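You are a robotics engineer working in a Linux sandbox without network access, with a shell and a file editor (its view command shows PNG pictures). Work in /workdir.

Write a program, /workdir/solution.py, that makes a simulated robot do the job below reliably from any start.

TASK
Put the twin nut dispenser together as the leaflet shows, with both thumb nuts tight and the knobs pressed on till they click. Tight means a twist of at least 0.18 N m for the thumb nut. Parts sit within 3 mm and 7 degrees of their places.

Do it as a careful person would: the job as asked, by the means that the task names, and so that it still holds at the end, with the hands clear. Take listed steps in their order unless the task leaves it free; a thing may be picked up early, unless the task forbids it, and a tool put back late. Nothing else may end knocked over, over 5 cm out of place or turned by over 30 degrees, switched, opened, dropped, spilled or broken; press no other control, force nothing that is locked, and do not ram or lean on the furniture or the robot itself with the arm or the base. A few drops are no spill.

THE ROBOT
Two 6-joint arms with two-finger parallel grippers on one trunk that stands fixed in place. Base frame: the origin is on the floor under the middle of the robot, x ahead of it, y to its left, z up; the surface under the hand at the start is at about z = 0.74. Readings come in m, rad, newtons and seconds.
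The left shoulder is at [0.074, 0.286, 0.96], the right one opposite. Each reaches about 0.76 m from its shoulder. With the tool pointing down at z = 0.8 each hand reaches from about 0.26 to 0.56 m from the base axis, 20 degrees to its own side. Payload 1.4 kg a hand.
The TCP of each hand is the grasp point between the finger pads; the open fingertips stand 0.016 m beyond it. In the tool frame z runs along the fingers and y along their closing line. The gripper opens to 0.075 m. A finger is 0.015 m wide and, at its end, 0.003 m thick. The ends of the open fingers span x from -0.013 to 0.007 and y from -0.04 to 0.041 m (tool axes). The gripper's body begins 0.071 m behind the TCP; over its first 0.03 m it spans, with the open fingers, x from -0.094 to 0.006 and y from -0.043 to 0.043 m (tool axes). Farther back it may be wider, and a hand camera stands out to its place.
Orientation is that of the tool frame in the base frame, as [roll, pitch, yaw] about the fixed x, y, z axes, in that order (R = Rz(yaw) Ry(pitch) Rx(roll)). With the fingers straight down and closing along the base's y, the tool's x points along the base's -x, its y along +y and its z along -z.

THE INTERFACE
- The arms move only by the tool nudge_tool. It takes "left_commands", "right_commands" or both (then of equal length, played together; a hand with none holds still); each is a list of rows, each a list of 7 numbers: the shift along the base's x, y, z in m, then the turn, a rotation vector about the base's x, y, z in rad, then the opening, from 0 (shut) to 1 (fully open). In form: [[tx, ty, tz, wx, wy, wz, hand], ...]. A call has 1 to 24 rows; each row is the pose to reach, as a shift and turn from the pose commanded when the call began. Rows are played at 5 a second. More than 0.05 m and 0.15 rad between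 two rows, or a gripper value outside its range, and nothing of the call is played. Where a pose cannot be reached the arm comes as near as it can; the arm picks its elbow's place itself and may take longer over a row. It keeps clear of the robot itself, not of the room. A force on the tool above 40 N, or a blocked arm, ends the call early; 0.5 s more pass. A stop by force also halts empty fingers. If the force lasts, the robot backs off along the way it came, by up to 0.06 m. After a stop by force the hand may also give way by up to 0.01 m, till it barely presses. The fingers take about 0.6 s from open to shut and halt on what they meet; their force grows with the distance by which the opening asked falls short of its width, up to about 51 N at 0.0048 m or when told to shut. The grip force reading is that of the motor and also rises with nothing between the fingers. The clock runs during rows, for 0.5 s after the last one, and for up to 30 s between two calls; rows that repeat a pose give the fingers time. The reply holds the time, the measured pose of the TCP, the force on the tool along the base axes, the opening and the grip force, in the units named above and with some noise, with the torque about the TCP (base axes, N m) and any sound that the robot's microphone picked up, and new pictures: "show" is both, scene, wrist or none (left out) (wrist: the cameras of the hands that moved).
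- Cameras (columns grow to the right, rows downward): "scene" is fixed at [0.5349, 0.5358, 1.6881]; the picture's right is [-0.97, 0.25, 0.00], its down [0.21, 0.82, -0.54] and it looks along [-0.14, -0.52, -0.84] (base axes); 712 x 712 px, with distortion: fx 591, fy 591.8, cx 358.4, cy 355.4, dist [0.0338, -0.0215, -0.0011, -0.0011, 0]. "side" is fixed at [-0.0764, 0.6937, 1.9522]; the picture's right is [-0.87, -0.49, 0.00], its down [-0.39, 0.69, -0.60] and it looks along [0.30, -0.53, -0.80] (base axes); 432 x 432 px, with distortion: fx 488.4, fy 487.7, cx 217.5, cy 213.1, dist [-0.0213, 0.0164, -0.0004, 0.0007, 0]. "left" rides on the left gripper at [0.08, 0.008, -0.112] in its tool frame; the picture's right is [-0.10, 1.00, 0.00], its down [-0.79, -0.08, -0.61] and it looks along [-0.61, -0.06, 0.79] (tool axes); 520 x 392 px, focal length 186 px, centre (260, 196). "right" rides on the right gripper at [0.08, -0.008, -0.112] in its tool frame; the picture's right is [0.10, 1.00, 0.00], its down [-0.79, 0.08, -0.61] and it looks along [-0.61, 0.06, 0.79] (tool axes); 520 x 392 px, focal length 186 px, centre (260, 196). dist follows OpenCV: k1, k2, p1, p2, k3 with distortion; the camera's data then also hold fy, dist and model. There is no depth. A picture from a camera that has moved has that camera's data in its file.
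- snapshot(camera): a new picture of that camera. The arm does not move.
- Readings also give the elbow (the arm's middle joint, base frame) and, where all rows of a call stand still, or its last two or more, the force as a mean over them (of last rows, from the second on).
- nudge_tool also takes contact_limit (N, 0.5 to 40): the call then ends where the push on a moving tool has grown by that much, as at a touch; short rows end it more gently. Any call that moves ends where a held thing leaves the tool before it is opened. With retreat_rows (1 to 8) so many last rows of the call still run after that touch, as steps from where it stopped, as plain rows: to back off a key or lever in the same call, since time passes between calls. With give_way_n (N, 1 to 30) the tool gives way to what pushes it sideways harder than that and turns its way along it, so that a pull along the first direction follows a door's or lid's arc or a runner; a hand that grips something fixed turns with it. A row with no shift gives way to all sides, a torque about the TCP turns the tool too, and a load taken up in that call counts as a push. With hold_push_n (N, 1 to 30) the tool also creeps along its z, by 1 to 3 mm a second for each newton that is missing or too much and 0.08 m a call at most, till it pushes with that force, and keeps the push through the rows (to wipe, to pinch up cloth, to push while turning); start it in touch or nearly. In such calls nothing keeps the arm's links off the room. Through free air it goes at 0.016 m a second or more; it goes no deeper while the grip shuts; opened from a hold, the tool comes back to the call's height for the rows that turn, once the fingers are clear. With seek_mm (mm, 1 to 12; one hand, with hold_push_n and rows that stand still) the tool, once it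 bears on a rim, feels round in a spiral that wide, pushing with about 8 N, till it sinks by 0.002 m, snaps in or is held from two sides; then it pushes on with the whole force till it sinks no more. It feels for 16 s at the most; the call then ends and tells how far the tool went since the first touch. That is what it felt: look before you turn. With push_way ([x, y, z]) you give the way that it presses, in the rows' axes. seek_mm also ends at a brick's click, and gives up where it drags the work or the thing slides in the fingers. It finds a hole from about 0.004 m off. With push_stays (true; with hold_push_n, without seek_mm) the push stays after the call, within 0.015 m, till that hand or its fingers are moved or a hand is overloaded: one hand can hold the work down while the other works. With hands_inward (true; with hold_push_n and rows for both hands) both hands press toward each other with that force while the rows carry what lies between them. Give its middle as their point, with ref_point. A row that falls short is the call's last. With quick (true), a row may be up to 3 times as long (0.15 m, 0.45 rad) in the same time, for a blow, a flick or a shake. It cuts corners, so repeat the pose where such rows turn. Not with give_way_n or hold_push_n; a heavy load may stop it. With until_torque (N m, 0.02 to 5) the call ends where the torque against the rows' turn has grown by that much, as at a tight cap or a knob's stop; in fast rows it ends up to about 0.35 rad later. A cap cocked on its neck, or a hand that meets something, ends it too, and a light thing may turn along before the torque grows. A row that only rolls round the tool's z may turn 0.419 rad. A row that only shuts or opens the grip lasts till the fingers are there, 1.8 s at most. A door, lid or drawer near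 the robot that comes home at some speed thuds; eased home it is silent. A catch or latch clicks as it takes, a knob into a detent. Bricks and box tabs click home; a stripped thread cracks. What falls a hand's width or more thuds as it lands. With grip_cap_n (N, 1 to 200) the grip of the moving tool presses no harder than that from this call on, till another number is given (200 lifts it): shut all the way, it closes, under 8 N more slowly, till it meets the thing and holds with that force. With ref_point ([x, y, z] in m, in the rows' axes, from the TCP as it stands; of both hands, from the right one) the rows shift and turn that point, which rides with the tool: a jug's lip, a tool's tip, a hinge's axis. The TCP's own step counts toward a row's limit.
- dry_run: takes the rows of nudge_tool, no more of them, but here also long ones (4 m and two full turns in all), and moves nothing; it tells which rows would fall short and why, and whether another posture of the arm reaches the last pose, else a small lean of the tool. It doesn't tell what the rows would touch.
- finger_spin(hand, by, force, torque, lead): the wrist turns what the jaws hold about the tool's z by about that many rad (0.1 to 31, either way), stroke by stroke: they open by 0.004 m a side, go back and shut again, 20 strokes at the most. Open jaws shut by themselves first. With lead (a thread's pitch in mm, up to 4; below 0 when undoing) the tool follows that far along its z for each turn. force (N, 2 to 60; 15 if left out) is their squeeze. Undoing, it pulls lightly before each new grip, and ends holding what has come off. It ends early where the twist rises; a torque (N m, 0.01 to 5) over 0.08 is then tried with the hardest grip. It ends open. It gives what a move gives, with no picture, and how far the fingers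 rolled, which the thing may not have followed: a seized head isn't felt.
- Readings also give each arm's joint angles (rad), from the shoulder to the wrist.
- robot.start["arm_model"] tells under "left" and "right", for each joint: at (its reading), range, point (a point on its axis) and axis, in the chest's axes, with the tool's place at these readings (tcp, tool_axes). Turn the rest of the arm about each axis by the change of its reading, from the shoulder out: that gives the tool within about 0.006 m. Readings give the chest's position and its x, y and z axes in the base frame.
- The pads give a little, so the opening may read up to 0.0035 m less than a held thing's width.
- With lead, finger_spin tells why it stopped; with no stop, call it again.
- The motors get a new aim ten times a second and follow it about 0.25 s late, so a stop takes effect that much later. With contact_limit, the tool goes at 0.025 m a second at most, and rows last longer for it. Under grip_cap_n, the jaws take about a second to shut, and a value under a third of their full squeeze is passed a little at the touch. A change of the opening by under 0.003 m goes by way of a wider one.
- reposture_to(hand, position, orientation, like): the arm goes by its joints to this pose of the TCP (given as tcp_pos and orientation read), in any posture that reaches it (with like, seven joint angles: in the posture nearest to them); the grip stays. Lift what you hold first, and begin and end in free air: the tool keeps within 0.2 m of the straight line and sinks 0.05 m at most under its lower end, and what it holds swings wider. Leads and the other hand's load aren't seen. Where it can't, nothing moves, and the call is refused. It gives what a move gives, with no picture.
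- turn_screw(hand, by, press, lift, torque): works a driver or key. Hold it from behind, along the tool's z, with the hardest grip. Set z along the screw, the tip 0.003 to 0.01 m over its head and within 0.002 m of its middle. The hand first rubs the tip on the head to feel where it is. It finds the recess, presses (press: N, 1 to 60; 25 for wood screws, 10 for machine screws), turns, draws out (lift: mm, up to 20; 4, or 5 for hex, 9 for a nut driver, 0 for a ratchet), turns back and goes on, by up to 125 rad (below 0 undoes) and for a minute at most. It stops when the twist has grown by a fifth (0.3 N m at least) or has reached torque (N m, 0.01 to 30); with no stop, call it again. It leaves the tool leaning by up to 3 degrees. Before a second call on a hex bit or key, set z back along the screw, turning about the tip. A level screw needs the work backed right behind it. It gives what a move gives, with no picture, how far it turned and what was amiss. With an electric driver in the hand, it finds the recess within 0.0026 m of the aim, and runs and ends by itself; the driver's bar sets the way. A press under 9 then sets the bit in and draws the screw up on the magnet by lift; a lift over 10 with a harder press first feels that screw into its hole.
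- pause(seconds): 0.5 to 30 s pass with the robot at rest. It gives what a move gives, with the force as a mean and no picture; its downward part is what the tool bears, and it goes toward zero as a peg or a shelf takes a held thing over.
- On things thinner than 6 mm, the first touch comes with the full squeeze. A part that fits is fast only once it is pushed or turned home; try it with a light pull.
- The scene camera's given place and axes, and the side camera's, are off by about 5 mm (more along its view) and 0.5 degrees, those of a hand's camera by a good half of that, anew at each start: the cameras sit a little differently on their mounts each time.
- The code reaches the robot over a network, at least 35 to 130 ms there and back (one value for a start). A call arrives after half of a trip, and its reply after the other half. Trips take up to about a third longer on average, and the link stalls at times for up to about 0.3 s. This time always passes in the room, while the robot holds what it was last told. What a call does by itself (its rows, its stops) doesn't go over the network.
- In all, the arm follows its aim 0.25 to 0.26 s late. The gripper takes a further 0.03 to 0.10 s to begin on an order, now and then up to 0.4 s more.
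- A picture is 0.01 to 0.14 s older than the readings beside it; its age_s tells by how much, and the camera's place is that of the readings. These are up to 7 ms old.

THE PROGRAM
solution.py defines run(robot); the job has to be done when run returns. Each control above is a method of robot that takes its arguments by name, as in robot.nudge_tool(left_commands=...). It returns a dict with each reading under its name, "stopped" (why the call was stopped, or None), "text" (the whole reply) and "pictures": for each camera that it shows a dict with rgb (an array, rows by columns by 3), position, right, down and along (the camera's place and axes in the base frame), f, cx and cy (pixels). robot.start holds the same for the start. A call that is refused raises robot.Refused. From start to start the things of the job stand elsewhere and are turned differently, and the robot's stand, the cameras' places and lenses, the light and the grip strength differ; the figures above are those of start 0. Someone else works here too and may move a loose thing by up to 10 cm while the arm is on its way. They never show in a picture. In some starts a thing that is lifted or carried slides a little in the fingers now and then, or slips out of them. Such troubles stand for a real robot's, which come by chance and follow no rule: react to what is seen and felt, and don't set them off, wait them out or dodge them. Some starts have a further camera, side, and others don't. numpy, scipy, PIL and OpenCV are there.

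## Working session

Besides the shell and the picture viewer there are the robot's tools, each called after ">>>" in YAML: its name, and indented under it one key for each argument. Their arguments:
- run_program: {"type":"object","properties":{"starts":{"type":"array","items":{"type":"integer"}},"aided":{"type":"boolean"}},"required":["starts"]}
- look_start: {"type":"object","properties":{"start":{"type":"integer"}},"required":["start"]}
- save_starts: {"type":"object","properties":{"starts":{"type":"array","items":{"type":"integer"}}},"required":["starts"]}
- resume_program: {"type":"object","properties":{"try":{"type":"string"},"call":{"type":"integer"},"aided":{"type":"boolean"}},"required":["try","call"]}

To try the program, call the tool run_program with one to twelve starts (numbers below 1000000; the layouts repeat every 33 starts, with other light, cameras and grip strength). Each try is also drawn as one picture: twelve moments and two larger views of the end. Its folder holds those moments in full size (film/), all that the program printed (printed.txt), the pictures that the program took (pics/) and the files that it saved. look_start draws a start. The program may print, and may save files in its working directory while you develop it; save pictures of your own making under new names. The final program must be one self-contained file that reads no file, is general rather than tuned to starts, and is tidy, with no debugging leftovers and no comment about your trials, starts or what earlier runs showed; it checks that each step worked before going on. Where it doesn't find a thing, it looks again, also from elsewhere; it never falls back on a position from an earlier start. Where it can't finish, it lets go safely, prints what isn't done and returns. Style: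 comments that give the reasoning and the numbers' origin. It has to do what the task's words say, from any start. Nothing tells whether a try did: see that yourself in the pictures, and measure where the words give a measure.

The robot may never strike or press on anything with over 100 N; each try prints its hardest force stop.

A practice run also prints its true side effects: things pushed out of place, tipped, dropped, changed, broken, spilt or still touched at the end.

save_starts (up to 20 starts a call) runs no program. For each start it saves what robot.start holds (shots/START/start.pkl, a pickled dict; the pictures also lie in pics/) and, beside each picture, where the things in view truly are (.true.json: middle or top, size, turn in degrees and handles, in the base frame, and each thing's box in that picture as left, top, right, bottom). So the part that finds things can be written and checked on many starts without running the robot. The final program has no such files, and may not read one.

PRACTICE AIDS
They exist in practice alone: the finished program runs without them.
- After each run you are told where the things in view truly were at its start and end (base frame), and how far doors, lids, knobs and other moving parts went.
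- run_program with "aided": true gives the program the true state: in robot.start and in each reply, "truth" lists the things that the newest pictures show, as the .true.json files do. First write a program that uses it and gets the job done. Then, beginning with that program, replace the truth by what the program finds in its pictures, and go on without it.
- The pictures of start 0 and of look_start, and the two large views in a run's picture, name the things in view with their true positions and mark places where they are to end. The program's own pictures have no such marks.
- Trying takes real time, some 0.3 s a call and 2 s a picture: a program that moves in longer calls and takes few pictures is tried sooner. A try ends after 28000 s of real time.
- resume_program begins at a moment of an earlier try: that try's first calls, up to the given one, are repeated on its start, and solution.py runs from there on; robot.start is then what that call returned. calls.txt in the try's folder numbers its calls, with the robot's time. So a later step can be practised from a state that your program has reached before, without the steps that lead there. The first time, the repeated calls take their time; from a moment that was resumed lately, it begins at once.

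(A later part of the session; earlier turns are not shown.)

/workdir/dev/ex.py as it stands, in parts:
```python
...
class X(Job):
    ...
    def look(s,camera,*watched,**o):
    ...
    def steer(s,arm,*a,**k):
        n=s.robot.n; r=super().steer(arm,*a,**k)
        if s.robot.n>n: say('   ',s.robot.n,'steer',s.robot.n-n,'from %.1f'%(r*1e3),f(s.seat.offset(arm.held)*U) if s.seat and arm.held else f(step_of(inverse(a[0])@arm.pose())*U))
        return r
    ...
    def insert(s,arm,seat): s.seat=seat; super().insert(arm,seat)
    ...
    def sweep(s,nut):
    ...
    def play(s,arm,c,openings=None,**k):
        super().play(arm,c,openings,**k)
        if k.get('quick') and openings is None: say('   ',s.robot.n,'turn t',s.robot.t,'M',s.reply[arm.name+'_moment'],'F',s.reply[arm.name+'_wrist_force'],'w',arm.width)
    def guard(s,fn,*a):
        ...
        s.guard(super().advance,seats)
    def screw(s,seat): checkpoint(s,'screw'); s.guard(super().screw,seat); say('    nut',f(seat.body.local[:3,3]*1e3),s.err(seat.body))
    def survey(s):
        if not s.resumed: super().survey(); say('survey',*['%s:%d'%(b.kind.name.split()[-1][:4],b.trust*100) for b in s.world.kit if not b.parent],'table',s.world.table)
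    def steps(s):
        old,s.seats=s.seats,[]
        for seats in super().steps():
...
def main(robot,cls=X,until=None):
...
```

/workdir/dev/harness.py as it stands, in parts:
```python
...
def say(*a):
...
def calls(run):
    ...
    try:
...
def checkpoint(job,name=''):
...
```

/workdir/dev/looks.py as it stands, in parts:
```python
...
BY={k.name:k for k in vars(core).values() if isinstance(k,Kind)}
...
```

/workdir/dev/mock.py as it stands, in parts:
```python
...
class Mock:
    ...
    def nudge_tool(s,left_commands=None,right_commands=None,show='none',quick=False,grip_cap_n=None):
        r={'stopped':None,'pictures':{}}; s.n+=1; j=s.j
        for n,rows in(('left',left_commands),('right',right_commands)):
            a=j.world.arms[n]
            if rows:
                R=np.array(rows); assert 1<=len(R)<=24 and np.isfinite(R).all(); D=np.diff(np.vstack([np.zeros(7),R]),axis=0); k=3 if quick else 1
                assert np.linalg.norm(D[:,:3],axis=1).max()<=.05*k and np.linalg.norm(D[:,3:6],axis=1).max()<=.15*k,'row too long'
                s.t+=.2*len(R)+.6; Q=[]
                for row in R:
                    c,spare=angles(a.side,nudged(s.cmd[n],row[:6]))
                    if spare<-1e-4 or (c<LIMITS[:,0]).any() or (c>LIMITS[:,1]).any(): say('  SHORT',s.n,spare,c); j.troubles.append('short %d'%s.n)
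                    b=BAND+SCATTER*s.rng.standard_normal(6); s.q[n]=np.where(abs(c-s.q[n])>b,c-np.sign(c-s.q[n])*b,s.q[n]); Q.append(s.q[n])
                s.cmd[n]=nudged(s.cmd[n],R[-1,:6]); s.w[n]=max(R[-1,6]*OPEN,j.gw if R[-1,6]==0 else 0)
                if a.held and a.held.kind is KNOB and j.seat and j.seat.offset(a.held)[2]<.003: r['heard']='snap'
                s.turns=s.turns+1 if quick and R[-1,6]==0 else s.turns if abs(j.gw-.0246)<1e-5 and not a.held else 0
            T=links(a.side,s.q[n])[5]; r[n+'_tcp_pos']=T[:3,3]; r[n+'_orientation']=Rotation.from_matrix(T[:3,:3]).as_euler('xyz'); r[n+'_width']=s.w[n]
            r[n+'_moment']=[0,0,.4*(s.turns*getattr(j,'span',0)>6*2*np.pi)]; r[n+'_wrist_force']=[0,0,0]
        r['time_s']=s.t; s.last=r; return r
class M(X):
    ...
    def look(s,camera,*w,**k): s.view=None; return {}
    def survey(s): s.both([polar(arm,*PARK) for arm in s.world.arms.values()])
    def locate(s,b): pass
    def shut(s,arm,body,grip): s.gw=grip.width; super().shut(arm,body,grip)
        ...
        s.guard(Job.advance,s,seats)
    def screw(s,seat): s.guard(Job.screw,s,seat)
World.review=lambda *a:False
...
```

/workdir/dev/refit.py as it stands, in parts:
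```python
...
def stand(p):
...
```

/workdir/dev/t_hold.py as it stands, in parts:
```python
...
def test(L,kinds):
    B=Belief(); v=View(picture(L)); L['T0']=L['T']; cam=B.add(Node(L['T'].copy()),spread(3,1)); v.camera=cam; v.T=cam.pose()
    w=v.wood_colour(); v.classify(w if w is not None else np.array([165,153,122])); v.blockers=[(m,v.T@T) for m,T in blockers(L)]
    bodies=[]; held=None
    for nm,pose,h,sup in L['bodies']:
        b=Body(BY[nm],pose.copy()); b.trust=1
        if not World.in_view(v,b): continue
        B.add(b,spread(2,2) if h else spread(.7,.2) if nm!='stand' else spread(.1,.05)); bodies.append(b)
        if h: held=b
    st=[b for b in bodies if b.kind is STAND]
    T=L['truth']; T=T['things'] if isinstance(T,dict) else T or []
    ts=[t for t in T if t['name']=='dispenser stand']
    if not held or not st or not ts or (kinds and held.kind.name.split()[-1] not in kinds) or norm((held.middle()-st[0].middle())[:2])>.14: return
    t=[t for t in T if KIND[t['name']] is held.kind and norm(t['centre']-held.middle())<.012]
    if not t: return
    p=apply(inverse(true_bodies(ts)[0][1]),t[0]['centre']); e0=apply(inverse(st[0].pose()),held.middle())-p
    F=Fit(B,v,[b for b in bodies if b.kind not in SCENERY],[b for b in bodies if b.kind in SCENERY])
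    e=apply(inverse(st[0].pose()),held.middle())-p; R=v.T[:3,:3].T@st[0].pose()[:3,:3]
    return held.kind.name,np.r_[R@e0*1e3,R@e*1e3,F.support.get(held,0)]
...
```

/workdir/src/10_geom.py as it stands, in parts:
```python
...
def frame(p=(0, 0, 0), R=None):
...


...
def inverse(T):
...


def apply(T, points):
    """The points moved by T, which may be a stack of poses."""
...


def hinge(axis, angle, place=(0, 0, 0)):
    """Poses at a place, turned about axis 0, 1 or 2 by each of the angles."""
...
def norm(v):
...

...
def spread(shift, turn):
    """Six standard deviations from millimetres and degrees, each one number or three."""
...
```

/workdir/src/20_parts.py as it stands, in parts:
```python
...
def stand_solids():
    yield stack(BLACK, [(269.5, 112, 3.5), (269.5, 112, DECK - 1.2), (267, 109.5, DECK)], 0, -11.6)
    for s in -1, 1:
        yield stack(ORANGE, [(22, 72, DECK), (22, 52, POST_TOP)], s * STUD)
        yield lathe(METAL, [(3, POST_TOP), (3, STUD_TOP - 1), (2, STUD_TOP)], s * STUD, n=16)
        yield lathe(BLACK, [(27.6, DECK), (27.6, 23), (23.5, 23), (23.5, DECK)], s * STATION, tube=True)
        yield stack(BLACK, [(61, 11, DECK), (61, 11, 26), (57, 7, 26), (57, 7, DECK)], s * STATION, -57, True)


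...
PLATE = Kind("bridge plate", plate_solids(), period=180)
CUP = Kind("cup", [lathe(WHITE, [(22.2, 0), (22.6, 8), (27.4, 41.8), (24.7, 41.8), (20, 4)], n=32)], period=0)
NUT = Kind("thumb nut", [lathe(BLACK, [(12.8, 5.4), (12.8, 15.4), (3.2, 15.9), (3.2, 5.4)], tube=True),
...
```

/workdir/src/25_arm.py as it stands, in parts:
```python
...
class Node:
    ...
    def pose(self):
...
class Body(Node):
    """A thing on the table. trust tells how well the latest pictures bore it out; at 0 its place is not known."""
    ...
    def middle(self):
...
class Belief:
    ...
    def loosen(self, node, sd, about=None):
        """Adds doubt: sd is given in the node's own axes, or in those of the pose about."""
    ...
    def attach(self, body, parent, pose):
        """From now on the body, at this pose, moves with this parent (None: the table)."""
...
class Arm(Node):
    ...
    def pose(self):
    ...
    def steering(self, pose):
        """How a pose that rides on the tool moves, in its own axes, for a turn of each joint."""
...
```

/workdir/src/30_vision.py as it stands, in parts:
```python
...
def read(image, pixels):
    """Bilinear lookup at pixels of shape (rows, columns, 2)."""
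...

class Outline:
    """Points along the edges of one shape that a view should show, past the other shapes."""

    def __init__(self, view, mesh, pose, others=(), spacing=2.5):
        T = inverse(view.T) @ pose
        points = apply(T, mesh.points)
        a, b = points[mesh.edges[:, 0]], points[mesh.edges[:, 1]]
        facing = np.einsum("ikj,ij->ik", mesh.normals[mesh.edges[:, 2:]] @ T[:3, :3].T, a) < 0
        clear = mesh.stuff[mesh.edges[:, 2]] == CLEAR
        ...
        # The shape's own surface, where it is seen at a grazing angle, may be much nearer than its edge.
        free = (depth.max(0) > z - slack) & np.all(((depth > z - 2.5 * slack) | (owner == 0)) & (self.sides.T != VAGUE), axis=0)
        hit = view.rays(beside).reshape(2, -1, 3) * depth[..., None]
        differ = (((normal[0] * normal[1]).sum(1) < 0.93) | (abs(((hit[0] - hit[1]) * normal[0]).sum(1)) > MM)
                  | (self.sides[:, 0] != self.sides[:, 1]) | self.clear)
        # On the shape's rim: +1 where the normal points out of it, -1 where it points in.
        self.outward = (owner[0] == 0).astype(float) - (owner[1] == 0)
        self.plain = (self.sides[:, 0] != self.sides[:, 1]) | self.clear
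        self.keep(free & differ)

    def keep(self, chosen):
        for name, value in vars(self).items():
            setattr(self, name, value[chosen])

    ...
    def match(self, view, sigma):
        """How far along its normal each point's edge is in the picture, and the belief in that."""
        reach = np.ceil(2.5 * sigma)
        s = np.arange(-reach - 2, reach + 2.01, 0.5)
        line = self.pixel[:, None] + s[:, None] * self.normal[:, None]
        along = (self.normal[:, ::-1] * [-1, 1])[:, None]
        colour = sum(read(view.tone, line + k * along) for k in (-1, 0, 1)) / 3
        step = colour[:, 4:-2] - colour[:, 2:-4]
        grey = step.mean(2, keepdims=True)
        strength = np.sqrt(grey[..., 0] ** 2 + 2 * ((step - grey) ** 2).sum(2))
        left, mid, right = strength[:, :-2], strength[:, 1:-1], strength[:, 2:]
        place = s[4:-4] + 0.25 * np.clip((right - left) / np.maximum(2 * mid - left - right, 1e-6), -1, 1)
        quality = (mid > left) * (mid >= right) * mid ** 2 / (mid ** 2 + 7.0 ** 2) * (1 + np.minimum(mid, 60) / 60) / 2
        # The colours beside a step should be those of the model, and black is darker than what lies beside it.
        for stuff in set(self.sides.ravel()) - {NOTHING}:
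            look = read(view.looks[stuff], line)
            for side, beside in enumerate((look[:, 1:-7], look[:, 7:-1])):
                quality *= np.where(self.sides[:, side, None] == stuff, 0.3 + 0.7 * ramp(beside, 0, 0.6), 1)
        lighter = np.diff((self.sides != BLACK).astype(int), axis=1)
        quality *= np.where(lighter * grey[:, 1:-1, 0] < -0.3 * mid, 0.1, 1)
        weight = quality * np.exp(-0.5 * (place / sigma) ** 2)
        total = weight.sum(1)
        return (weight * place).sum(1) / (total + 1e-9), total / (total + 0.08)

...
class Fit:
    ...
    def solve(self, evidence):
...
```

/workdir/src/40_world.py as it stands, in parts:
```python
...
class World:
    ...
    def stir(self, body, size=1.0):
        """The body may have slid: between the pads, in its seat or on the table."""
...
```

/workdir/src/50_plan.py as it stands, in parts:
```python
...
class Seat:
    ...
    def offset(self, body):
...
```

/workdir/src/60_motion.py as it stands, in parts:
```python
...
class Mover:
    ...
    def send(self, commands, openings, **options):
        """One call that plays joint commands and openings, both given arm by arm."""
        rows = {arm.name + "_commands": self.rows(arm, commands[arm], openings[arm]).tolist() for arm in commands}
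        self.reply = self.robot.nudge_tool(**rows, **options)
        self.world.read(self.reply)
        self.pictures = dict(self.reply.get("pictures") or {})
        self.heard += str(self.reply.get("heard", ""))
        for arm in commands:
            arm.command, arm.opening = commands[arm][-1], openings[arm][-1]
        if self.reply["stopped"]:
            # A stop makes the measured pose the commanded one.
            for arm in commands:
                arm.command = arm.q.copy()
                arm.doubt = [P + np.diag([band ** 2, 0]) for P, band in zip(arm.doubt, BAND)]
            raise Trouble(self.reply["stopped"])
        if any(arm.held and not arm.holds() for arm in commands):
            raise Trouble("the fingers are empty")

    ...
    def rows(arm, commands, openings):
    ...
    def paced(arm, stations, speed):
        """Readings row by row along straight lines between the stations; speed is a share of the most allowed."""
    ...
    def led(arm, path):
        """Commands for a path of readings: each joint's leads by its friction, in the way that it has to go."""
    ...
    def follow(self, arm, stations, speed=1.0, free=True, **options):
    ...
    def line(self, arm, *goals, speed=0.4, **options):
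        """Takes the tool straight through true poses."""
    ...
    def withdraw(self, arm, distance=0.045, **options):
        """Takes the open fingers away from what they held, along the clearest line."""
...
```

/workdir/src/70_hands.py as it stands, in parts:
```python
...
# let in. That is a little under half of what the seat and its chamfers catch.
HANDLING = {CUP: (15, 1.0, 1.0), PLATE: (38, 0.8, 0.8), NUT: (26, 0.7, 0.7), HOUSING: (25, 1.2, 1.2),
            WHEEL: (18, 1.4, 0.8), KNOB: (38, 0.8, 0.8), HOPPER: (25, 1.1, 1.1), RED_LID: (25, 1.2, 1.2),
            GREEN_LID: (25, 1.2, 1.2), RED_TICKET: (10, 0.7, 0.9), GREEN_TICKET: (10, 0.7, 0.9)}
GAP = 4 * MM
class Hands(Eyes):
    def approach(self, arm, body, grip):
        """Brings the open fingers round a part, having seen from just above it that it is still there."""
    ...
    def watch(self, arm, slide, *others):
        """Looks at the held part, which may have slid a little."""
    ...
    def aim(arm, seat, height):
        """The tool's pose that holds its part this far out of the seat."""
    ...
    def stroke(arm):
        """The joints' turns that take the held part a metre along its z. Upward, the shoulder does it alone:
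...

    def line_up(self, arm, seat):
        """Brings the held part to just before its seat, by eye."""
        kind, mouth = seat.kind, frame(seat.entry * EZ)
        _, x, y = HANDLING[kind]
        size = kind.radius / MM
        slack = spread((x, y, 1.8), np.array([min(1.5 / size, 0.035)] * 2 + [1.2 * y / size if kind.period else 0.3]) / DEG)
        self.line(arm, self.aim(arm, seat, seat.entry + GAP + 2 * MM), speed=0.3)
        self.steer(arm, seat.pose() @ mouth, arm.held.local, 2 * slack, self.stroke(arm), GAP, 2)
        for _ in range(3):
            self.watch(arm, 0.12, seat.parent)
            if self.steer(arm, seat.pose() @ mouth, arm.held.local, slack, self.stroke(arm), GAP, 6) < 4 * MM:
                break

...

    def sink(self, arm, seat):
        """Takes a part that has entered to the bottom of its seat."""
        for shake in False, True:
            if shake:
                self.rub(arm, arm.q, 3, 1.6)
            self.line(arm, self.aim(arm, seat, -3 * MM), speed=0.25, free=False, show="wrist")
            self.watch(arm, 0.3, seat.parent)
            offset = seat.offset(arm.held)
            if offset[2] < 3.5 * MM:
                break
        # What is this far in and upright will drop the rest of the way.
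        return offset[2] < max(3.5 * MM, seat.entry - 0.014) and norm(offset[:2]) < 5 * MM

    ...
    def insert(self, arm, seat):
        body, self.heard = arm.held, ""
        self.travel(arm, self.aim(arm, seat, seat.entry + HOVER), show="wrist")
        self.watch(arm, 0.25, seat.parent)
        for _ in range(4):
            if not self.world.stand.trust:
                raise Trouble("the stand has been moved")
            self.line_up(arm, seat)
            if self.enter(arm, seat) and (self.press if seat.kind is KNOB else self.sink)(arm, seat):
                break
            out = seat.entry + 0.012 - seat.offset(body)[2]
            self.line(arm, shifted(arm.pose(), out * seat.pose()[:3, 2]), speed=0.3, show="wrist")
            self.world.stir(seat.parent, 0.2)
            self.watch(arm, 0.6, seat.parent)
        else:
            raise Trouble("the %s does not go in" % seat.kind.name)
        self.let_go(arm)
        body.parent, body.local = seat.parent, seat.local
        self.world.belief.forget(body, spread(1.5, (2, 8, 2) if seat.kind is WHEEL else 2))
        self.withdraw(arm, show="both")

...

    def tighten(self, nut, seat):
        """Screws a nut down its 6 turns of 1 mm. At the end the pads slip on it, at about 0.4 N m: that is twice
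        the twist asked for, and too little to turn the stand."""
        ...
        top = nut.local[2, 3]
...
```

View /workdir/v/a.png

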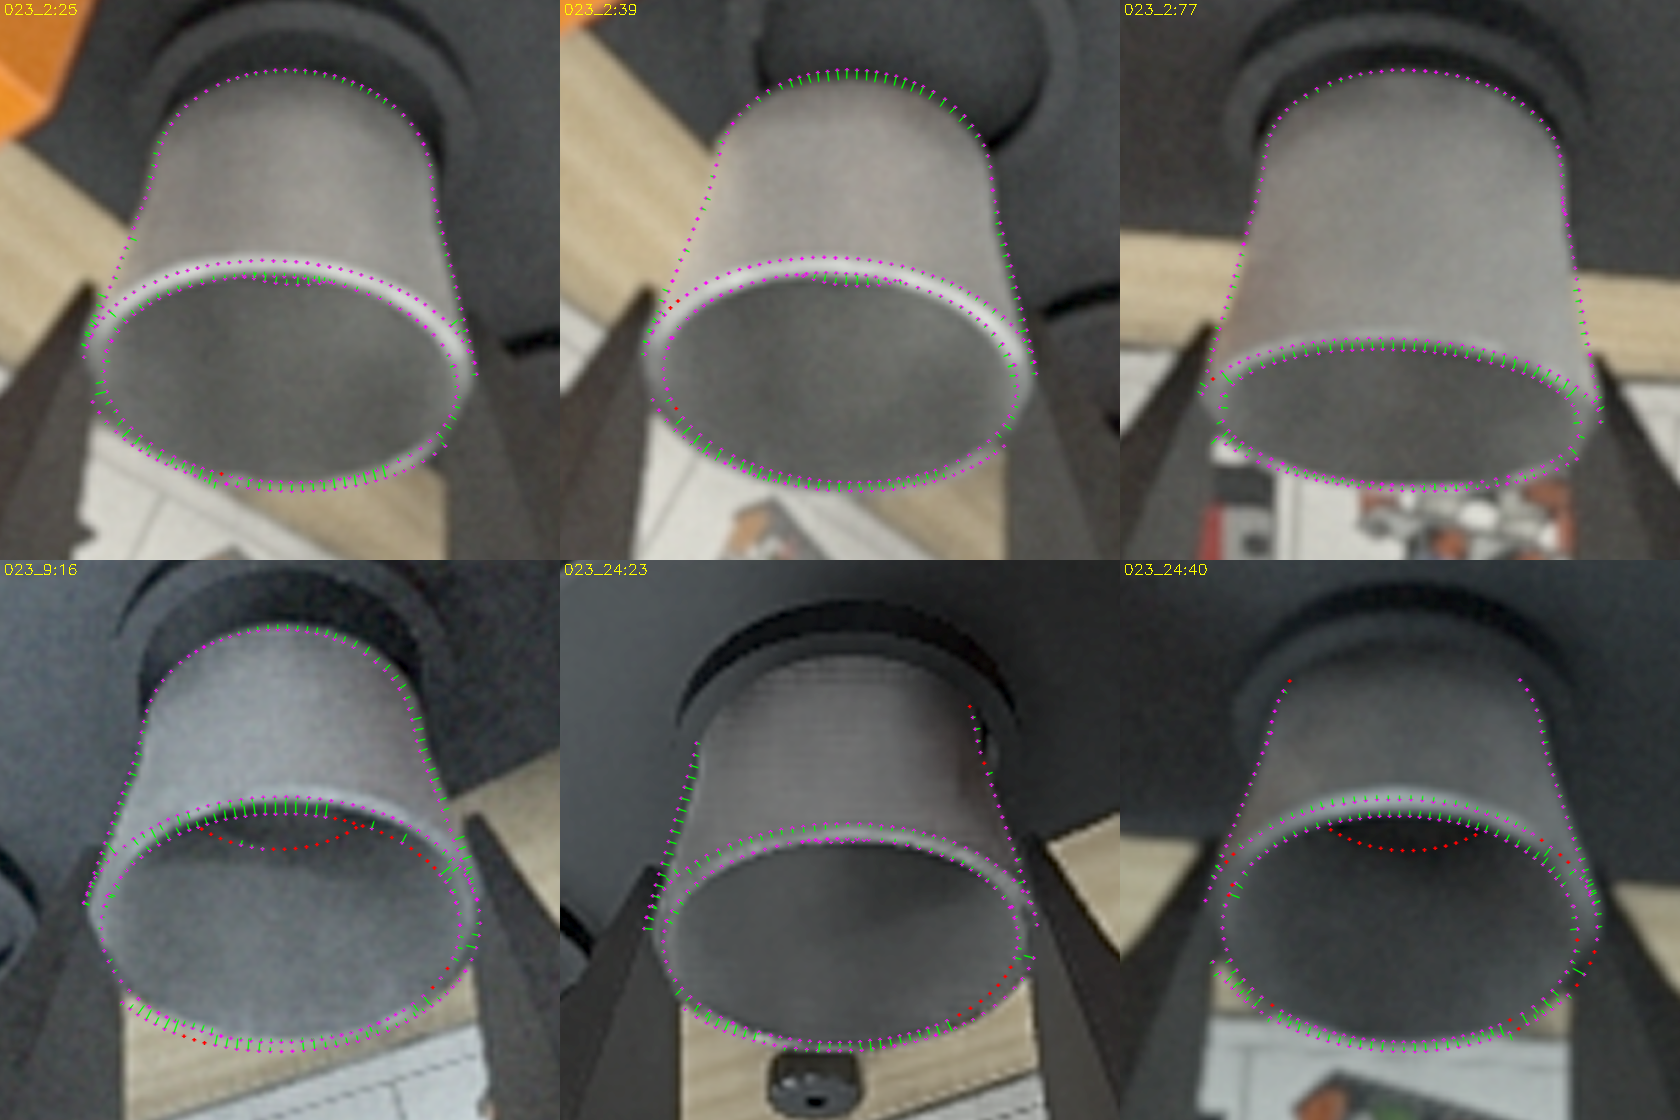

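```bash
cd /workdir && python3 - <<'E'
s=open('src/30_vision.py').read()
s=s.replace("""        self.keep(free & differ)
""","""        self.crease = abs(depth[0] - depth[1]) < 2 * slack
        self.keep(free & differ)
        self.rival = np.full(len(self.length), np.inf)
        if len(self.length) > 10:
            others = KDTree(self.pixel).query(self.pixel, 8)[1]
            way = self.pixel[others] - self.pixel[:, None]
            across = (way * self.normal[:, None]).sum(2)
            rival = ((abs((self.normal[others] * self.normal[:, None]).sum(2)) > 0.9) & (abs(across) > 0.5) & (abs(across) < 4)
                     & ((way ** 2).sum(2) - across ** 2 < 2.5))
            k = np.where(rival, abs(across), np.inf).argmin(1); i = np.arange(len(k))
            self.rival = np.where(rival.any(1), across[i, k], np.inf)
            if VAR == 1: self.keep(~(rival.any(1) & self.crease & ~self.crease[others[i, k]] & (abs(self.rival) < 3.2)))
            if VAR == 3: self.keep(~(rival.any(1) & ~self.plain & (abs(self.rival) < 3.2)))
""")
s=s.replace("""        total = weight.sum(1)
""","""        if VAR >= 10 and sigma < 1.5: weight = weight / (1 + np.exp(np.clip(0.5 * (place ** 2 - (place - self.rival[:, None]) ** 2) / (VAR / 20) ** 2, -30, 30)))
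        total = weight.sum(1)
""")
s=s.replace("class Outline:","VAR=int(os.environ.get('VAR',0))\nclass Outline:")
open('src/30_vision.py','w').write(s)
E
cd dev; for v in 1 3 10 20; do (VAR=$v python3 t_hold.py cup 023_2 023_9 023_24 | sed "s/^/V$v /; s/was.*now//" > /tmp/o$v) & done; wait; cat /tmp/o1 /tmp/o3 /tmp/o10 /tmp/o20
```

```text
V1 023_2 ('cup', 'right') 12  [-0.6  0.1  0.6] sd [0.3 0.4 1. ] sup 0.90
V1 023_2 ('cup', 'left') 4  [-0.1 -0.7  0.7] sd [0.4 0.2 1.3] sup 0.88
V1 023_9 ('cup', 'left') 3  [ 0.8 -0.8 -1.1] sd [0.5 0.3 0.4] sup 0.96
V1 023_9 ('cup', 'right') 5  [ 0.3  0.  -0.5] sd [0.2 0.5 0.4] sup 0.89
V1 023_24 ('cup', 'left') 3  [1.1 0.1 0.4] sd [0.2 0.1 0.1] sup 0.90
V1 023_24 ('cup', 'right') 17  [ 0.5 -0.4  0.2] sd [0.3 0.3 1.3] sup 0.89
V3 023_2 ('cup', 'right') 12  [-0.6  0.5 -0.1] sd [0.3 0.7 1.2] sup 0.90
V3 023_2 ('cup', 'left') 4  [-0.1 -0.3 -0.2] sd [0.3 0.7 0.8] sup 0.88
V3 023_9 ('cup', 'left') 3  [ 0.7 -0.7 -1.1] sd [0.5 0.4 0.3] sup 0.97
V3 023_9 ('cup', 'right') 5  [ 0.3 -0.1  0. ] sd [0.2 0.5 0.3] sup 0.92
V3 023_24 ('cup', 'left') 3  [1.1 0.3 0. ] sd [0.2 0.1 0.2] sup 0.91
V3 023_24 ('cup', 'right') 17  [ 0.4  0.  -0.2] sd [0.3 0.7 1.3] sup 0.90
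V10 023_2 ('cup', 'right') 12  [-0.4  0.5 -0. ] sd [0.2 0.4 0.9] sup 0.88
V10 023_2 ('cup', 'left') 4  [-0.1  0.   0.8] sd [0.3 0.3 0.7] sup 0.81
V10 023_9 ('cup', 'left') 3  [ 0.7 -0.3 -1.8] sd [0.4 0.3 0.2] sup 0.87
V10 023_9 ('cup', 'right') 5  [ 0.3  0.8 -2.4] sd [0.3 0.5 0.4] sup 0.68
V10 023_24 ('cup', 'left') 3  [ 1.   0.5 -0.9] sd [0.3 0.2 0.4] sup 0.80
V10 023_24 ('cup', 'right') 17  [ 0.4  0.4 -1.7] sd [0.4 0.4 1.9] sup 0.73
V20 023_2 ('cup', 'right') 12  [-0.5  0.5 -0.7] sd [0.2 0.4 0.9] sup 0.84
V20 023_2 ('cup', 'left') 4  [-0.1 -0.1 -0.3] sd [0.4 0.3 0.8] sup 0.81
V20 023_9 ('cup', 'left') 3  [ 0.7 -0.3 -2.2] sd [0.4 0.3 0.4] sup 0.86
V20 023_9 ('cup', 'right') 5  [ 0.4  0.6 -2.5] sd [0.3 0.5 0.4] sup 0.70
V20 023_24 ('cup', 'left') 3  [ 1.1  0.4 -1.3] sd [0.3 0.2 0.4] sup 0.85
V20 023_24 ('cup', 'right') 17  [ 0.4  0.2 -1.9] sd [0.4 0.3 1.6] sup 0.73
```

```bash
cd /workdir && python3 - <<'E'
s=open('src/30_vision.py').read()
a=s.index("        self.crease = abs"); b=s.index("    def keep(self, chosen)")
s=s[:a]+"""        self.crease = abs(depth[0] - depth[1]) < 2 * slack
        self.keep(free & differ)
        if len(self.length) > 8:
            self.keep(~self.shadowed())

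    def shadowed(self):
        \"\"\"The creases that run so close beside an edge in depth that they would be drawn onto it.\"\"\"
        others = KDTree(self.pixel).query(self.pixel, 8)[1]
        way = self.pixel[others] - self.pixel[:, None]
        across = abs((way * self.normal[:, None]).sum(2))
        beside = (across > 0.5) & (across < 3.2) & ((way ** 2).sum(2) - across ** 2 < 2.5)
        parallel = abs((self.normal[others] * self.normal[:, None]).sum(2)) > 0.9
        return self.crease & (beside & parallel & ~self.crease[others]).any(1)

"""+s[b:]
s=s.replace("""        if VAR >= 10 and sigma < 1.5: weight = weight / (1 + np.exp(np.clip(0.5 * (place ** 2 - (place - self.rival[:, None]) ** 2) / (VAR / 20) ** 2, -30, 30)))
""","").replace("VAR=int(os.environ.get('VAR',0))\n","")
open('src/30_vision.py','w').write(s)
s=open('dev/t_hold.py').read()
s=s.replace("        b=Body(BY[nm],pose.copy()); b.trust=1\n","""        b=Body(BY[nm],pose.copy()); b.trust=1
        if not isinstance(h,bool): h=(lambda a:a[2]<.066 and norm(apply(inverse(v.T),b.middle())-(0,0,.135))<.02+.6*b.kind.radius)([a for a in L['arms'] if a[0]==L['cam']][0]) and nm!='stand' and not held
""")
open('dev/t_hold.py','w').write(s)
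E
cd dev; python3 t_hold.py all 012_24 013_24 014_24 016_24 023_2 023_9 023_24 & python3 refit.py 4 023_2 023_9 023_24 012_24 013_24 014_24 016_24 020_0 020_3 020_10| tail -11; wait
```

```text
012_24 ('bridge plate', 'right') 2 was [0.5 0.1 0.6] now [0.5 0.3 0.1] sd [0.1 0.5 0.1] sup 0.94
012_24 ('thumb nut', 'left') 2 was [0.6 0.8 2.1] now [ 0.2 -0.3  1. ] sd [0.3 0.2 0.6] sup 0.97
013_24 ('thumb nut', 'left') 7 was [0.8 1.  4.1] now [ 0.6 -0.3  2.8] sd [0.4 0.3 0.9] sup 0.96
014_24 ('thumb nut', 'left') 4 was [-0.3  1.2 -0.8] now [-0.1  0.6 -0.9] sd [0.4 0.3 0.5] sup 0.98
016_24 ('thumb nut', 'left') 1 was [ 0.  -0.2 -0.3] now [ 0.2 -0.3 -0.4] sd [0. 0. 0.] sup 0.78
023_2 ('cup', 'right') 12 was [-0.5  0.4 -2.6] now [-0.5  0.1  0.6] sd [0.3 0.5 1. ] sup 0.90
023_2 ('cup', 'left') 4 was [-0.1 -0.4 -1.6] now [-0.1 -0.8  0.8] sd [0.4 0.2 1.5] sup 0.89
023_2 ('bridge plate', 'right') 4 was [-0.2 -0.3  0.4] now [-0.3 -0.1  0.1] sd [0.3 0.2 0.6] sup 0.93
023_2 ('thumb nut', 'left') 3 was [-0.  -0.3  0.7] now [-0.  -0.2  0.7] sd [0.2 0.4 0.3] sup 0.98
023_9 ('cup', 'left') 3 was [ 0.8 -0.6 -3.9] now [ 0.7 -0.8 -1.1] sd [0.5 0.3 0.5] sup 0.95
023_9 ('cup', 'right') 5 was [ 0.1  0.3 -3.3] now [ 0.3  0.  -0.4] sd [0.2 0.5 0.3] sup 0.90
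023_9 ('bridge plate', 'left') 3 was [ 0.2  0.3 -0.2] now [ 0.3  0.3 -0.2] sd [0.2 0.2 0.2] sup 0.95
023_24 ('cup', 'left') 3 was [ 1.4  0.1 -2.3] now [1.1 0.1 0.5] sd [0.2 0.1 0.1] sup 0.92
023_24 ('cup', 'right') 17 was [ 0.4  0.  -3.2] now [ 0.5 -0.4  0.2] sd [0.3 0.3 1.3] sup 0.89
023_24 ('thumb nut', 'left') 4 was [ 0.5 -0.1 -0.8] now [ 0.4  0.2 -0.7] sd [0.4 0.2 0.4] sup 0.98
{'housing': (138, 0.34), 'cup': (204, 0.31), 'paddle wheel': (94, 0.34), 'hopper': (110, 0.33), 'stand': (251, 0.34), 'bridge plate': (160, 0.29), 'knob': (48, 0.36), 'green lid': (19, 0.41), 'green ticket': (24, 0.33), 'red ticket': (24, 0.32), 'thumb nut': (56, 0.35), 'red lid': (91, 0.39)}
stand w=269.0(0.1) y0=-67.5(0.0) y1=44.2(0.1) z0=3.4(0.1) c=1.3(0.0) pw=22.0(0.0) pd0=71.7(0.1) pd1=51.9(0.1) px=118.0(0.0) pz=87.7(0.1) ro=27.5(0.0) ri=23.4(0.0) rz=22.4(0.1) sw=60.6(0.1) sd=10.9(0.1) sz=25.6(0.1) swi=56.8(0.2) sdi=6.7(0.1) sy=-57.0(0.0) deck=15.8(0.1)
plate l=261.9(0.1) d=53.6(0.1) h=9.6(0.0) sq=33.1(0.1) r=3.5(0.1)
cup r0=21.9(0.1) z1=16.2(1.4) rm=23.5(0.2) r1=27.2(0.0) h=41.5(0.1) ri=24.6(0.0)
nut rb=7.0(0.2) zb=5.4(0.1) r=12.7(0.1) ze=15.3(0.1) h=16.0(0.1) rh=3.1(0.1)
housing s=31.8(0.1) sc=2.0(0.1) zs=23.0(0.1) w=57.7(0.1) d=47.6(0.1) h=63.1(0.1) zc=61.0(0.1) c=1.4(0.1) t=4.1(0.0) n=4.4(0.0) nz=45.2(0.1) n1=7.8(0.1) nz1=57.0(0.2)
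wheel r=4.1(0.0) y0=-44.4(0.1) y1=27.3(0.1) c=1.4(0.1) l=18.2(0.0) R=19.6(0.0) t=1.3(0.0) hub=6.9(0.1)
knob r=14.9(0.1) z1=12.2(0.1) rc=13.3(0.1) z2=17.1(0.1) rt=13.0(0.1) h=17.2(0.1)
hopper w0=64.7(0.2) d0=53.2(0.2) z0=6.9(0.5) w=85.5(0.1) d=54.9(0.1) z1=39.5(0.4) zr=103.7(0.1) wr=85.9(0.2) dr=55.4(0.2) h=108.1(0.1) t=0.7(0.1)
lid pw=77.7(0.3) pd=46.8(0.2) pc=1.5(0.1) z0=8.7(0.1) w=87.2(0.1) d=56.1(0.1) z1=11.6(0.1) hw=34.2(0.1) hd=12.1(0.1) h=27.3(0.1) hc=-0.1(0.1)
ticket w=53.8(0.1) t=3.6(0.1) h=41.6(0.1) x0=1.3(0.1) x1=23.7(0.1) z0=15.5(0.1) z1=37.4(0.1)
```

```bash
cd /workdir && sed -i 's/lathe(WHITE, \[(22.2, 0), (22.6, 8), (27.4, 41.8), (24.7, 41.8), (20, 4)\]/lathe(WHITE, [(22, 0), (22.4, 8), (27.25, 41.6), (24.7, 41.6), (20, 4)]/; s/\[(27.6, DECK), (27.6, 23), (23.5, 23), (23.5, DECK)\]/[(27.5, DECK), (27.5, 22.7), (23.4, 22.7), (23.4, DECK)]/' src/20_parts.py; grep -l finger_spin runs/*/calls.txt; grep -h finger_spin runs/*/calls.txt | cut -c1-400 | head -8; cat > /tmp/a.py <<'E'
import sys; sys.path.insert(0,'/workdir/dev')
from harness import *
for run in '023_2','023_9','023_24':
    C=calls(run); out=[]
    for n,(name,k,r) in C.items():
        if k.get('quick'):
            side=[s for s in('left','right') if s+'_commands' in k][0]; rows=np.array(k[side+'_commands'])
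            if rows[-1,6]==0:
                R=Rotation.from_euler('xyz',r[side+'_orientation']).as_matrix(); M=np.array(r[side+'_moment']); F=np.array(r[side+'_wrist_force'])
                t6=-(M+np.cross(R@[.044,0,0],F))@R[:,2]
                out.append('%.2f/%.2f/%.2f%s'%(M[2],-M@R[:,2],t6,'S' if r['stopped'] else '')); last=len(rows),rows[-1].round(3),np.arccos(-R[2,2])/DEG
    print(run,last,*out)
C=calls('023_2'); print(C[180][2]['text'][:900])
E
python3 /tmp/a.py
```

```text
023_2 (13, array([ 0.006,  0.007,  0.014,  0.183, -0.112, -2.359,  0.   ]), np.float64(31.091099306081883)) 0.08/0.18/0.32 0.06/0.23/0.48 0.10/0.30/0.51 0.09/0.25/0.45 0.04/0.19/0.22 0.08/0.23/0.27 0.11/0.24/0.35 0.06/0.23/0.35 0.08/0.24/0.13 0.03/0.19/0.38 0.12/0.24/0.33 0.16/0.35/0.43 0.05/0.19/0.42 0.07/0.22/0.25 0.09/0.27/0.38 0.11/0.30/0.42 0.01/0.00/0.00S -0.02/-0.01/-0.11S -0.03/-0.01/0.03S -0.03/-0.01/-0.08S 0.31/0.33/0.51 0.24/0.20/0.43 -0.05/-0.05/-0.09S
023_9 (18, array([ 0.002,  0.002, -0.009,  0.334,  0.297, -3.654,  0.   ]), np.float64(4.59274037610447)) 0.02/0.02/-0.05 0.06/0.06/-0.02 0.08/0.08/0.11 0.06/0.06/-0.09 0.06/0.06/0.05 0.06/0.06/0.02 0.03/0.01/0.05 0.03/0.03/-0.09 0.05/0.04/-0.01 0.06/0.07/-0.13 0.22/0.21/0.23 -0.01/0.00/0.12S -0.02/-0.05/0.02S 0.20/0.20/0.25 0.13/0.14/0.12 -0.02/-0.01/0.18S -0.02/-0.01/0.02S -0.04/-0.02/0.13S 0.30/0.30/0.28 0.03/0.04/-0.01S
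023_24 (17, array([ 0.004,  0.001, -0.002,  0.23 , -0.111, -3.39 ,  0.   ]), np.float64(19.47641048070717)) 0.08/0.16/0.19 0.02/0.10/-0.04 0.09/0.13/0.32 0.07/0.09/0.06 0.07/0.14/0.18 0.08/0.12/0.14 0.08/0.15/0.02 0.05/0.08/0.20 0.09/0.15/0.18 0.08/0.10/0.29 0.04/0.09/0.26 -0.02/0.01/0.23 -0.05/-0.02/-0.10S -0.03/-0.01/-0.10S -0.04/-0.02/0.00S 0.00/0.00/-0.04S -0.02/-0.01/-0.08S -0.06/-0.05/-0.02S
time_s: 366.4
left_tcp_pos: [0.5434, 0.0903, 0.8687]
left_orientation: [3.08, 0.512, 1.501]
left_wrist_force: [0.0, -0.6, 0.3]
left_moment: [0.01, -0.01, 0.01]
left_width: 0.0
left_grasp_force: 0.2
left_joint angles: [0.335, 0.96, 0.0, 0.867, 1.101, 1.098, -1.237]
left_elbow: [0.2831, 0.2221, 1.111]
right_tcp_pos: [0.2236, -0.4119, 1.053]
right_orientation: [3.124, 0.22, 2.568]
right_wrist_force: [0.6, -0.2, 0.1]
right_moment: [-0.02, 0.0, 0.03]
right_width: 0.075
right_grasp_force: 0.0
right_joint angles: [-0.613, -0.267, 0.0, 1.745, 1.443, 1.545, -0.038]
right_elbow: [0.0189, -0.271, 1.2149]
left joints allow a turn about the tool's z of: [0.698, -0.698]
chest position: [-0.0001, -0.0, 0.9601]
chest axes: [[1.0, 0.0, 0.0], [0.0, 1.0, 0.0], [0.0, 0.0, 1.0]]
stopped in row 13 (left hand): the held thing left the tool; the commanded pose is now the measured one
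```

```bash
cd /workdir && python3 - <<'E'
s=open('src/70_hands.py').read()
a=s.index("    def line_up(self"); b=s.index("    def sink(self")
s=s[:a]+'''    def line_up(self, arm, seat, aside):
        """Brings the held part to just before its seat, by eye. One camera judges distance worst, so after
        a miss the part is brought aside (mm) along the line of sight."""
        kind = seat.kind
        _, x, y = HANDLING[kind]
        size = kind.radius / MM
        slack = spread((x, y, 1.8), np.array([min(1.5 / size, 0.035)] * 2 + [1.2 * y / size if kind.period else 0.3]) / DEG)
        sight = apply(inverse(seat.pose()), self.world.cameras[arm.name].pose()[:3, 3]) * (1, 1, 0)
        mouth = frame(seat.entry * EZ + aside * MM * sight / norm(sight) * (x, y, 0))
        self.line(arm, self.aim(arm, seat, seat.entry + GAP + 2 * MM), speed=0.3)
        self.steer(arm, seat.pose() @ mouth, arm.held.local, 2 * slack, self.stroke(arm), GAP, 2)
        for _ in range(3):
            self.watch(arm, 0.12, seat.parent)
            if self.steer(arm, seat.pose() @ mouth, arm.held.local, slack, self.stroke(arm), GAP, 6) < 4 * MM:
                break

    def rub(self, arm, push):
        """Pushes the held part in with this force (N), while a force that is just enough to stir the wrist circles
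        round it: so it slides down a chamfer."""
        t = np.arange(13)
        side = np.interp(t, (0, 10, 12), (0.9, 1.7, 0))
        twist = 0.2 * np.sin(1.9 * t) * (t < 11) * (arm.held.kind.period > 0)
        loads = np.c_[side * np.cos(1.2 * t), side * np.sin(1.2 * t), np.full(13, -push), np.zeros((13, 2)), twist]
        lead = -0.6 * np.sign(self.stroke(arm)) * (abs(self.stroke(arm)) > 0.7) * arm.band
        self.play(arm, arm.q + arm.sag + lead + loads @ arm.steering(arm.held.pose()) / STIFFNESS)

    def enter(self, arm, seat):
        """Lets the part into the mouth of its seat, and feels for it if the part comes down on the rim."""
        def entered():
            return seat.offset(arm.held)[2] < seat.entry - 3.5 * MM

        self.follow(arm, [arm.q + self.stroke(arm) * (seat.entry - seat.offset(arm.held)[2] - 6 * MM)], 0.12, free=False)
        if not entered():
            self.rub(arm, 3)
        return entered()

'''+s[b:]
s=s.replace("self.rub(arm, arm.q, 3, 1.6)","self.rub(arm, 3.5)")
s=s.replace("""        for _ in range(4):
            if not self.world.stand.trust:""","""        for aside in 0, 1.4, -1.4, 0, 3, -3:
            if not self.world.stand.trust:""").replace("self.line_up(arm, seat)","self.line_up(arm, seat, aside)")
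a=s.index("    def tighten(self")
s=s[:a]+'''    def swing(self, arm, nut, grip, start, end, speed):
        """Commands that take the tool round a nut from one yaw to another."""
        path = self.paced(arm, arm.solve(nut.pose() @ hinge(2, np.linspace(start, end, 15)) @ grip.T)[0], speed)
        return self.led(arm, [*path, path[-1]])

    def tighten(self, nut, bottom):
        """Screws a nut down its 6 turns of 1 mm. At the end the pads slip on it, at about 0.4 N m: that is twice
        the twist asked for, and too little to turn the stand. The joints' friction reads as up to 0.16 N m.

        Slipping pads soon roll off the nut, so the last turns go bit by bit, and the twist is read after each."""
        arm, grip, first, span = self.sweep(nut)
        self.world.belief.attach(nut, nut.parent, nut.pose() @ hinge(2, first))
        self.approach(arm, nut, grip)
        left = bottom.offset(nut)[2] / MM
        while True:
            self.shut(arm, nut, grip)
            near = left - span / (2 * np.pi) < 0.5
            yaws = -np.r_[0, np.linspace(20 * DEG, span, int(span / (45 * DEG)) + 1)] if near else (0, -span)
            for start, end in zip(yaws, yaws[1:]):
                self.play(arm, self.swing(arm, nut, grip, start, end, 1.6 if near else 2.2), quick=True)
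                left -= (start - end) / (2 * np.pi)
                twist = self.reply[arm.name + "_moment"][2]
                if twist > 0.19:
                    break
            nut.local[2, 3] = bottom.local[2, 3] + max(left, 0) * MM
            # The proof is a high twist at the very start of a new grip.
            tight = near and start == 0 and twist > 0.27
            if tight or left < -2.5:
                break
            self.play(arm, [arm.command, *self.swing(arm, nut, grip, end, 0, 3.2)], grip.opening, quick=True)
            self.steer(arm, nut.pose() @ grip.T, np.eye(4), spread((2.5, 3, 2.2), 4), tries=2)
        self.play(arm, [arm.q + arm.sag] * 2, [0, grip.opening])
        self.world.stir(self.world.stand, 0.15)
        self.world.belief.loosen(nut, spread((0, 0, 2), 0))
        self.withdraw(arm, show="both")
        self.look(arm.name, self.world.stand)
        return tight
'''
s=s.replace("NUT: (26, 0.7, 0.7)","NUT: (30, 0.7, 0.7)")
open('src/70_hands.py','w').write(s)
s=open('src/60_motion.py').read()
s=s.replace("""                arm.doubt = [P + np.diag([band ** 2, 0]) for P, band in zip(arm.doubt, BAND)]
""","")
open('src/60_motion.py','w').write(s)
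s=open('dev/ex.py').read()
s=s.replace("""say('   ',s.robot.n,'turn t',s.robot.t,'M',s.reply[arm.name+'_moment'],'F',s.reply[arm.name+'_wrist_force'],'w',arm.width)""","""s.twists.append('%.2f'%s.reply[arm.name+'_moment'][2])
        elif k.get('quick'): s.twists.append('|')""")
s=s.replace("""    def screw(s,seat): checkpoint(s,'screw'); s.guard(super().screw,seat); say(""","""    def screw(s,seat):
        checkpoint(s,'screw'); s.twists=[]
        try: s.guard(super().screw,seat)
        finally: say('    twists',*s.twists); del s.twists
        say(""")
s=s.replace("if s.robot.n>n: say(","if s.robot.n>n and not hasattr(s,'twists'): say(")
open('dev/ex.py','w').write(s)
s=open('dev/mock.py').read()
s=s.replace("def screw(s,seat): s.guard(Job.screw,s,seat)","def screw(s,seat): s.twists=[]; s.robot.turns=0; s.guard(Job.screw,s,seat)")
s=s.replace("s.turns=s.turns+1 if quick and R[-1,6]==0 else s.turns if abs(j.gw-.0246)<1e-5 and not a.held else 0","s.turns+=norm(R[-1,3:6])*(quick and R[-1,6]==0)").replace("(s.turns*getattr(j,'span',0)>6*2*np.pi)","(s.turns>6.3*2*np.pi)")
open('dev/mock.py','w').write(s)
E
cat > solution.py <<'E'
import sys; sys.path.insert(0,'/workdir/dev')
from ex import *
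def run(robot): main(robot)
E
cd dev; python3 mock.py 2 9 0 & python3 mock.py 24 3 1; wait
```

```text
Traceback (most recent call last):
  File "/workdir/dev/mock.py", line 46, in <module>
    try: j.assemble(); j.finish(); msg='DONE'
         ~~~~~~~~~~^^
  File "/workdir/src/80_job.py", line 128, in assemble
    self.persist(self.advance, empty)
    ~~~~~~~~~~~~^^^^^^^^^^^^^^^^^^^^^
  File "/workdir/src/80_job.py", line 107, in persist
    return action(*arguments)
  File "/workdir/dev/mock.py", line 39, in advance
    s.guard(Job.advance,s,seats)
    ~~~~~~~^^^^^^^^^^^^^^^^^^^^^
  File "/workdir/dev/ex.py", line 47, in guard
    try: return fn(*a)
                ~~^^^^
  File "/workdir/src/80_job.py", line 61, in advance
    self.insert(arm, seat)
    ~~~~~~~~~~~^^^^^^^^^^^
  File "/workdir/dev/ex.py", line 34, in insert
    def insert(s,arm,seat): s.seat=seat; super().insert(arm,seat)
                                         ~~~~~~~~~~~~~~^^^^^^^^^^
  File "/workdir/src/70_hands.py", line 153, in insert
    self.line_up(arm, seat, aside)
    ~~~~~~~~~~~~^^^^^^^^^^^^^^^^^^
  File "/workdir/src/70_hands.py", line 94, in line_up
    sight = apply(inverse(seat.pose()), self.world.cameras[arm.name].pose()[:3, 3]) * (1, 1, 0)
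                                        ~~~~~~~~~~~~~~~~~~^^^^^^^^^^
KeyError: 'right'
Traceback (most recent call last):
  File "/workdir/dev/mock.py", line 46, in <module>
    try: j.assemble(); j.finish(); msg='DONE'
         ~~~~~~~~~~^^
  File "/workdir/src/80_job.py", line 128, in assemble
    self.persist(self.advance, empty)
    ~~~~~~~~~~~~^^^^^^^^^^^^^^^^^^^^^
  File "/workdir/src/80_job.py", line 107, in persist
    return action(*arguments)
  File "/workdir/dev/mock.py", line 39, in advance
    s.guard(Job.advance,s,seats)
    ~~~~~~~^^^^^^^^^^^^^^^^^^^^^
  File "/workdir/dev/ex.py", line 47, in guard
    try: return fn(*a)
                ~~^^^^
  File "/workdir/src/80_job.py", line 61, in advance
    self.insert(arm, seat)
    ~~~~~~~~~~~^^^^^^^^^^^
  File "/workdir/dev/ex.py", line 34, in insert
    def insert(s,arm,seat): s.seat=seat; super().insert(arm,seat)
                                         ~~~~~~~~~~~~~~^^^^^^^^^^
  File "/workdir/src/70_hands.py", line 153, in insert
    self.line_up(arm, seat, aside)
    ~~~~~~~~~~~~^^^^^^^^^^^^^^^^^^
  File "/workdir/src/70_hands.py", line 94, in line_up
    sight = apply(inverse(seat.pose()), self.world.cameras[arm.name].pose()[:3, 3]) * (1, 1, 0)
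                                        ~~~~~~~~~~~~~~~~~~^^^^^^^^^^
KeyError: 'right'
```

```bash
cd /workdir/dev && sed -i "s/    def survey(s): s.both(/    def survey(s): [s.world.view(n,s.robot.start['pictures'][n]) for n in s.world.arms]; s.both(/" mock.py; python3 mock.py 2 9 0 2>&1 | tail -3 & python3 mock.py 24 3 1 2>&1 | tail -3; wait
```

```text
2 DONE 17 t 699 calls 379 cpu 13 []
9 DONE 17 t 640 calls 325 cpu 16 []
0 DONE 17 t 695 calls 372 cpu 13 []
24 DONE 17 t 677 calls 348 cpu 13 []
3 DONE 17 t 661 calls 348 cpu 14 []
1 DONE 17 t 747 calls 409 cpu 17 []
```

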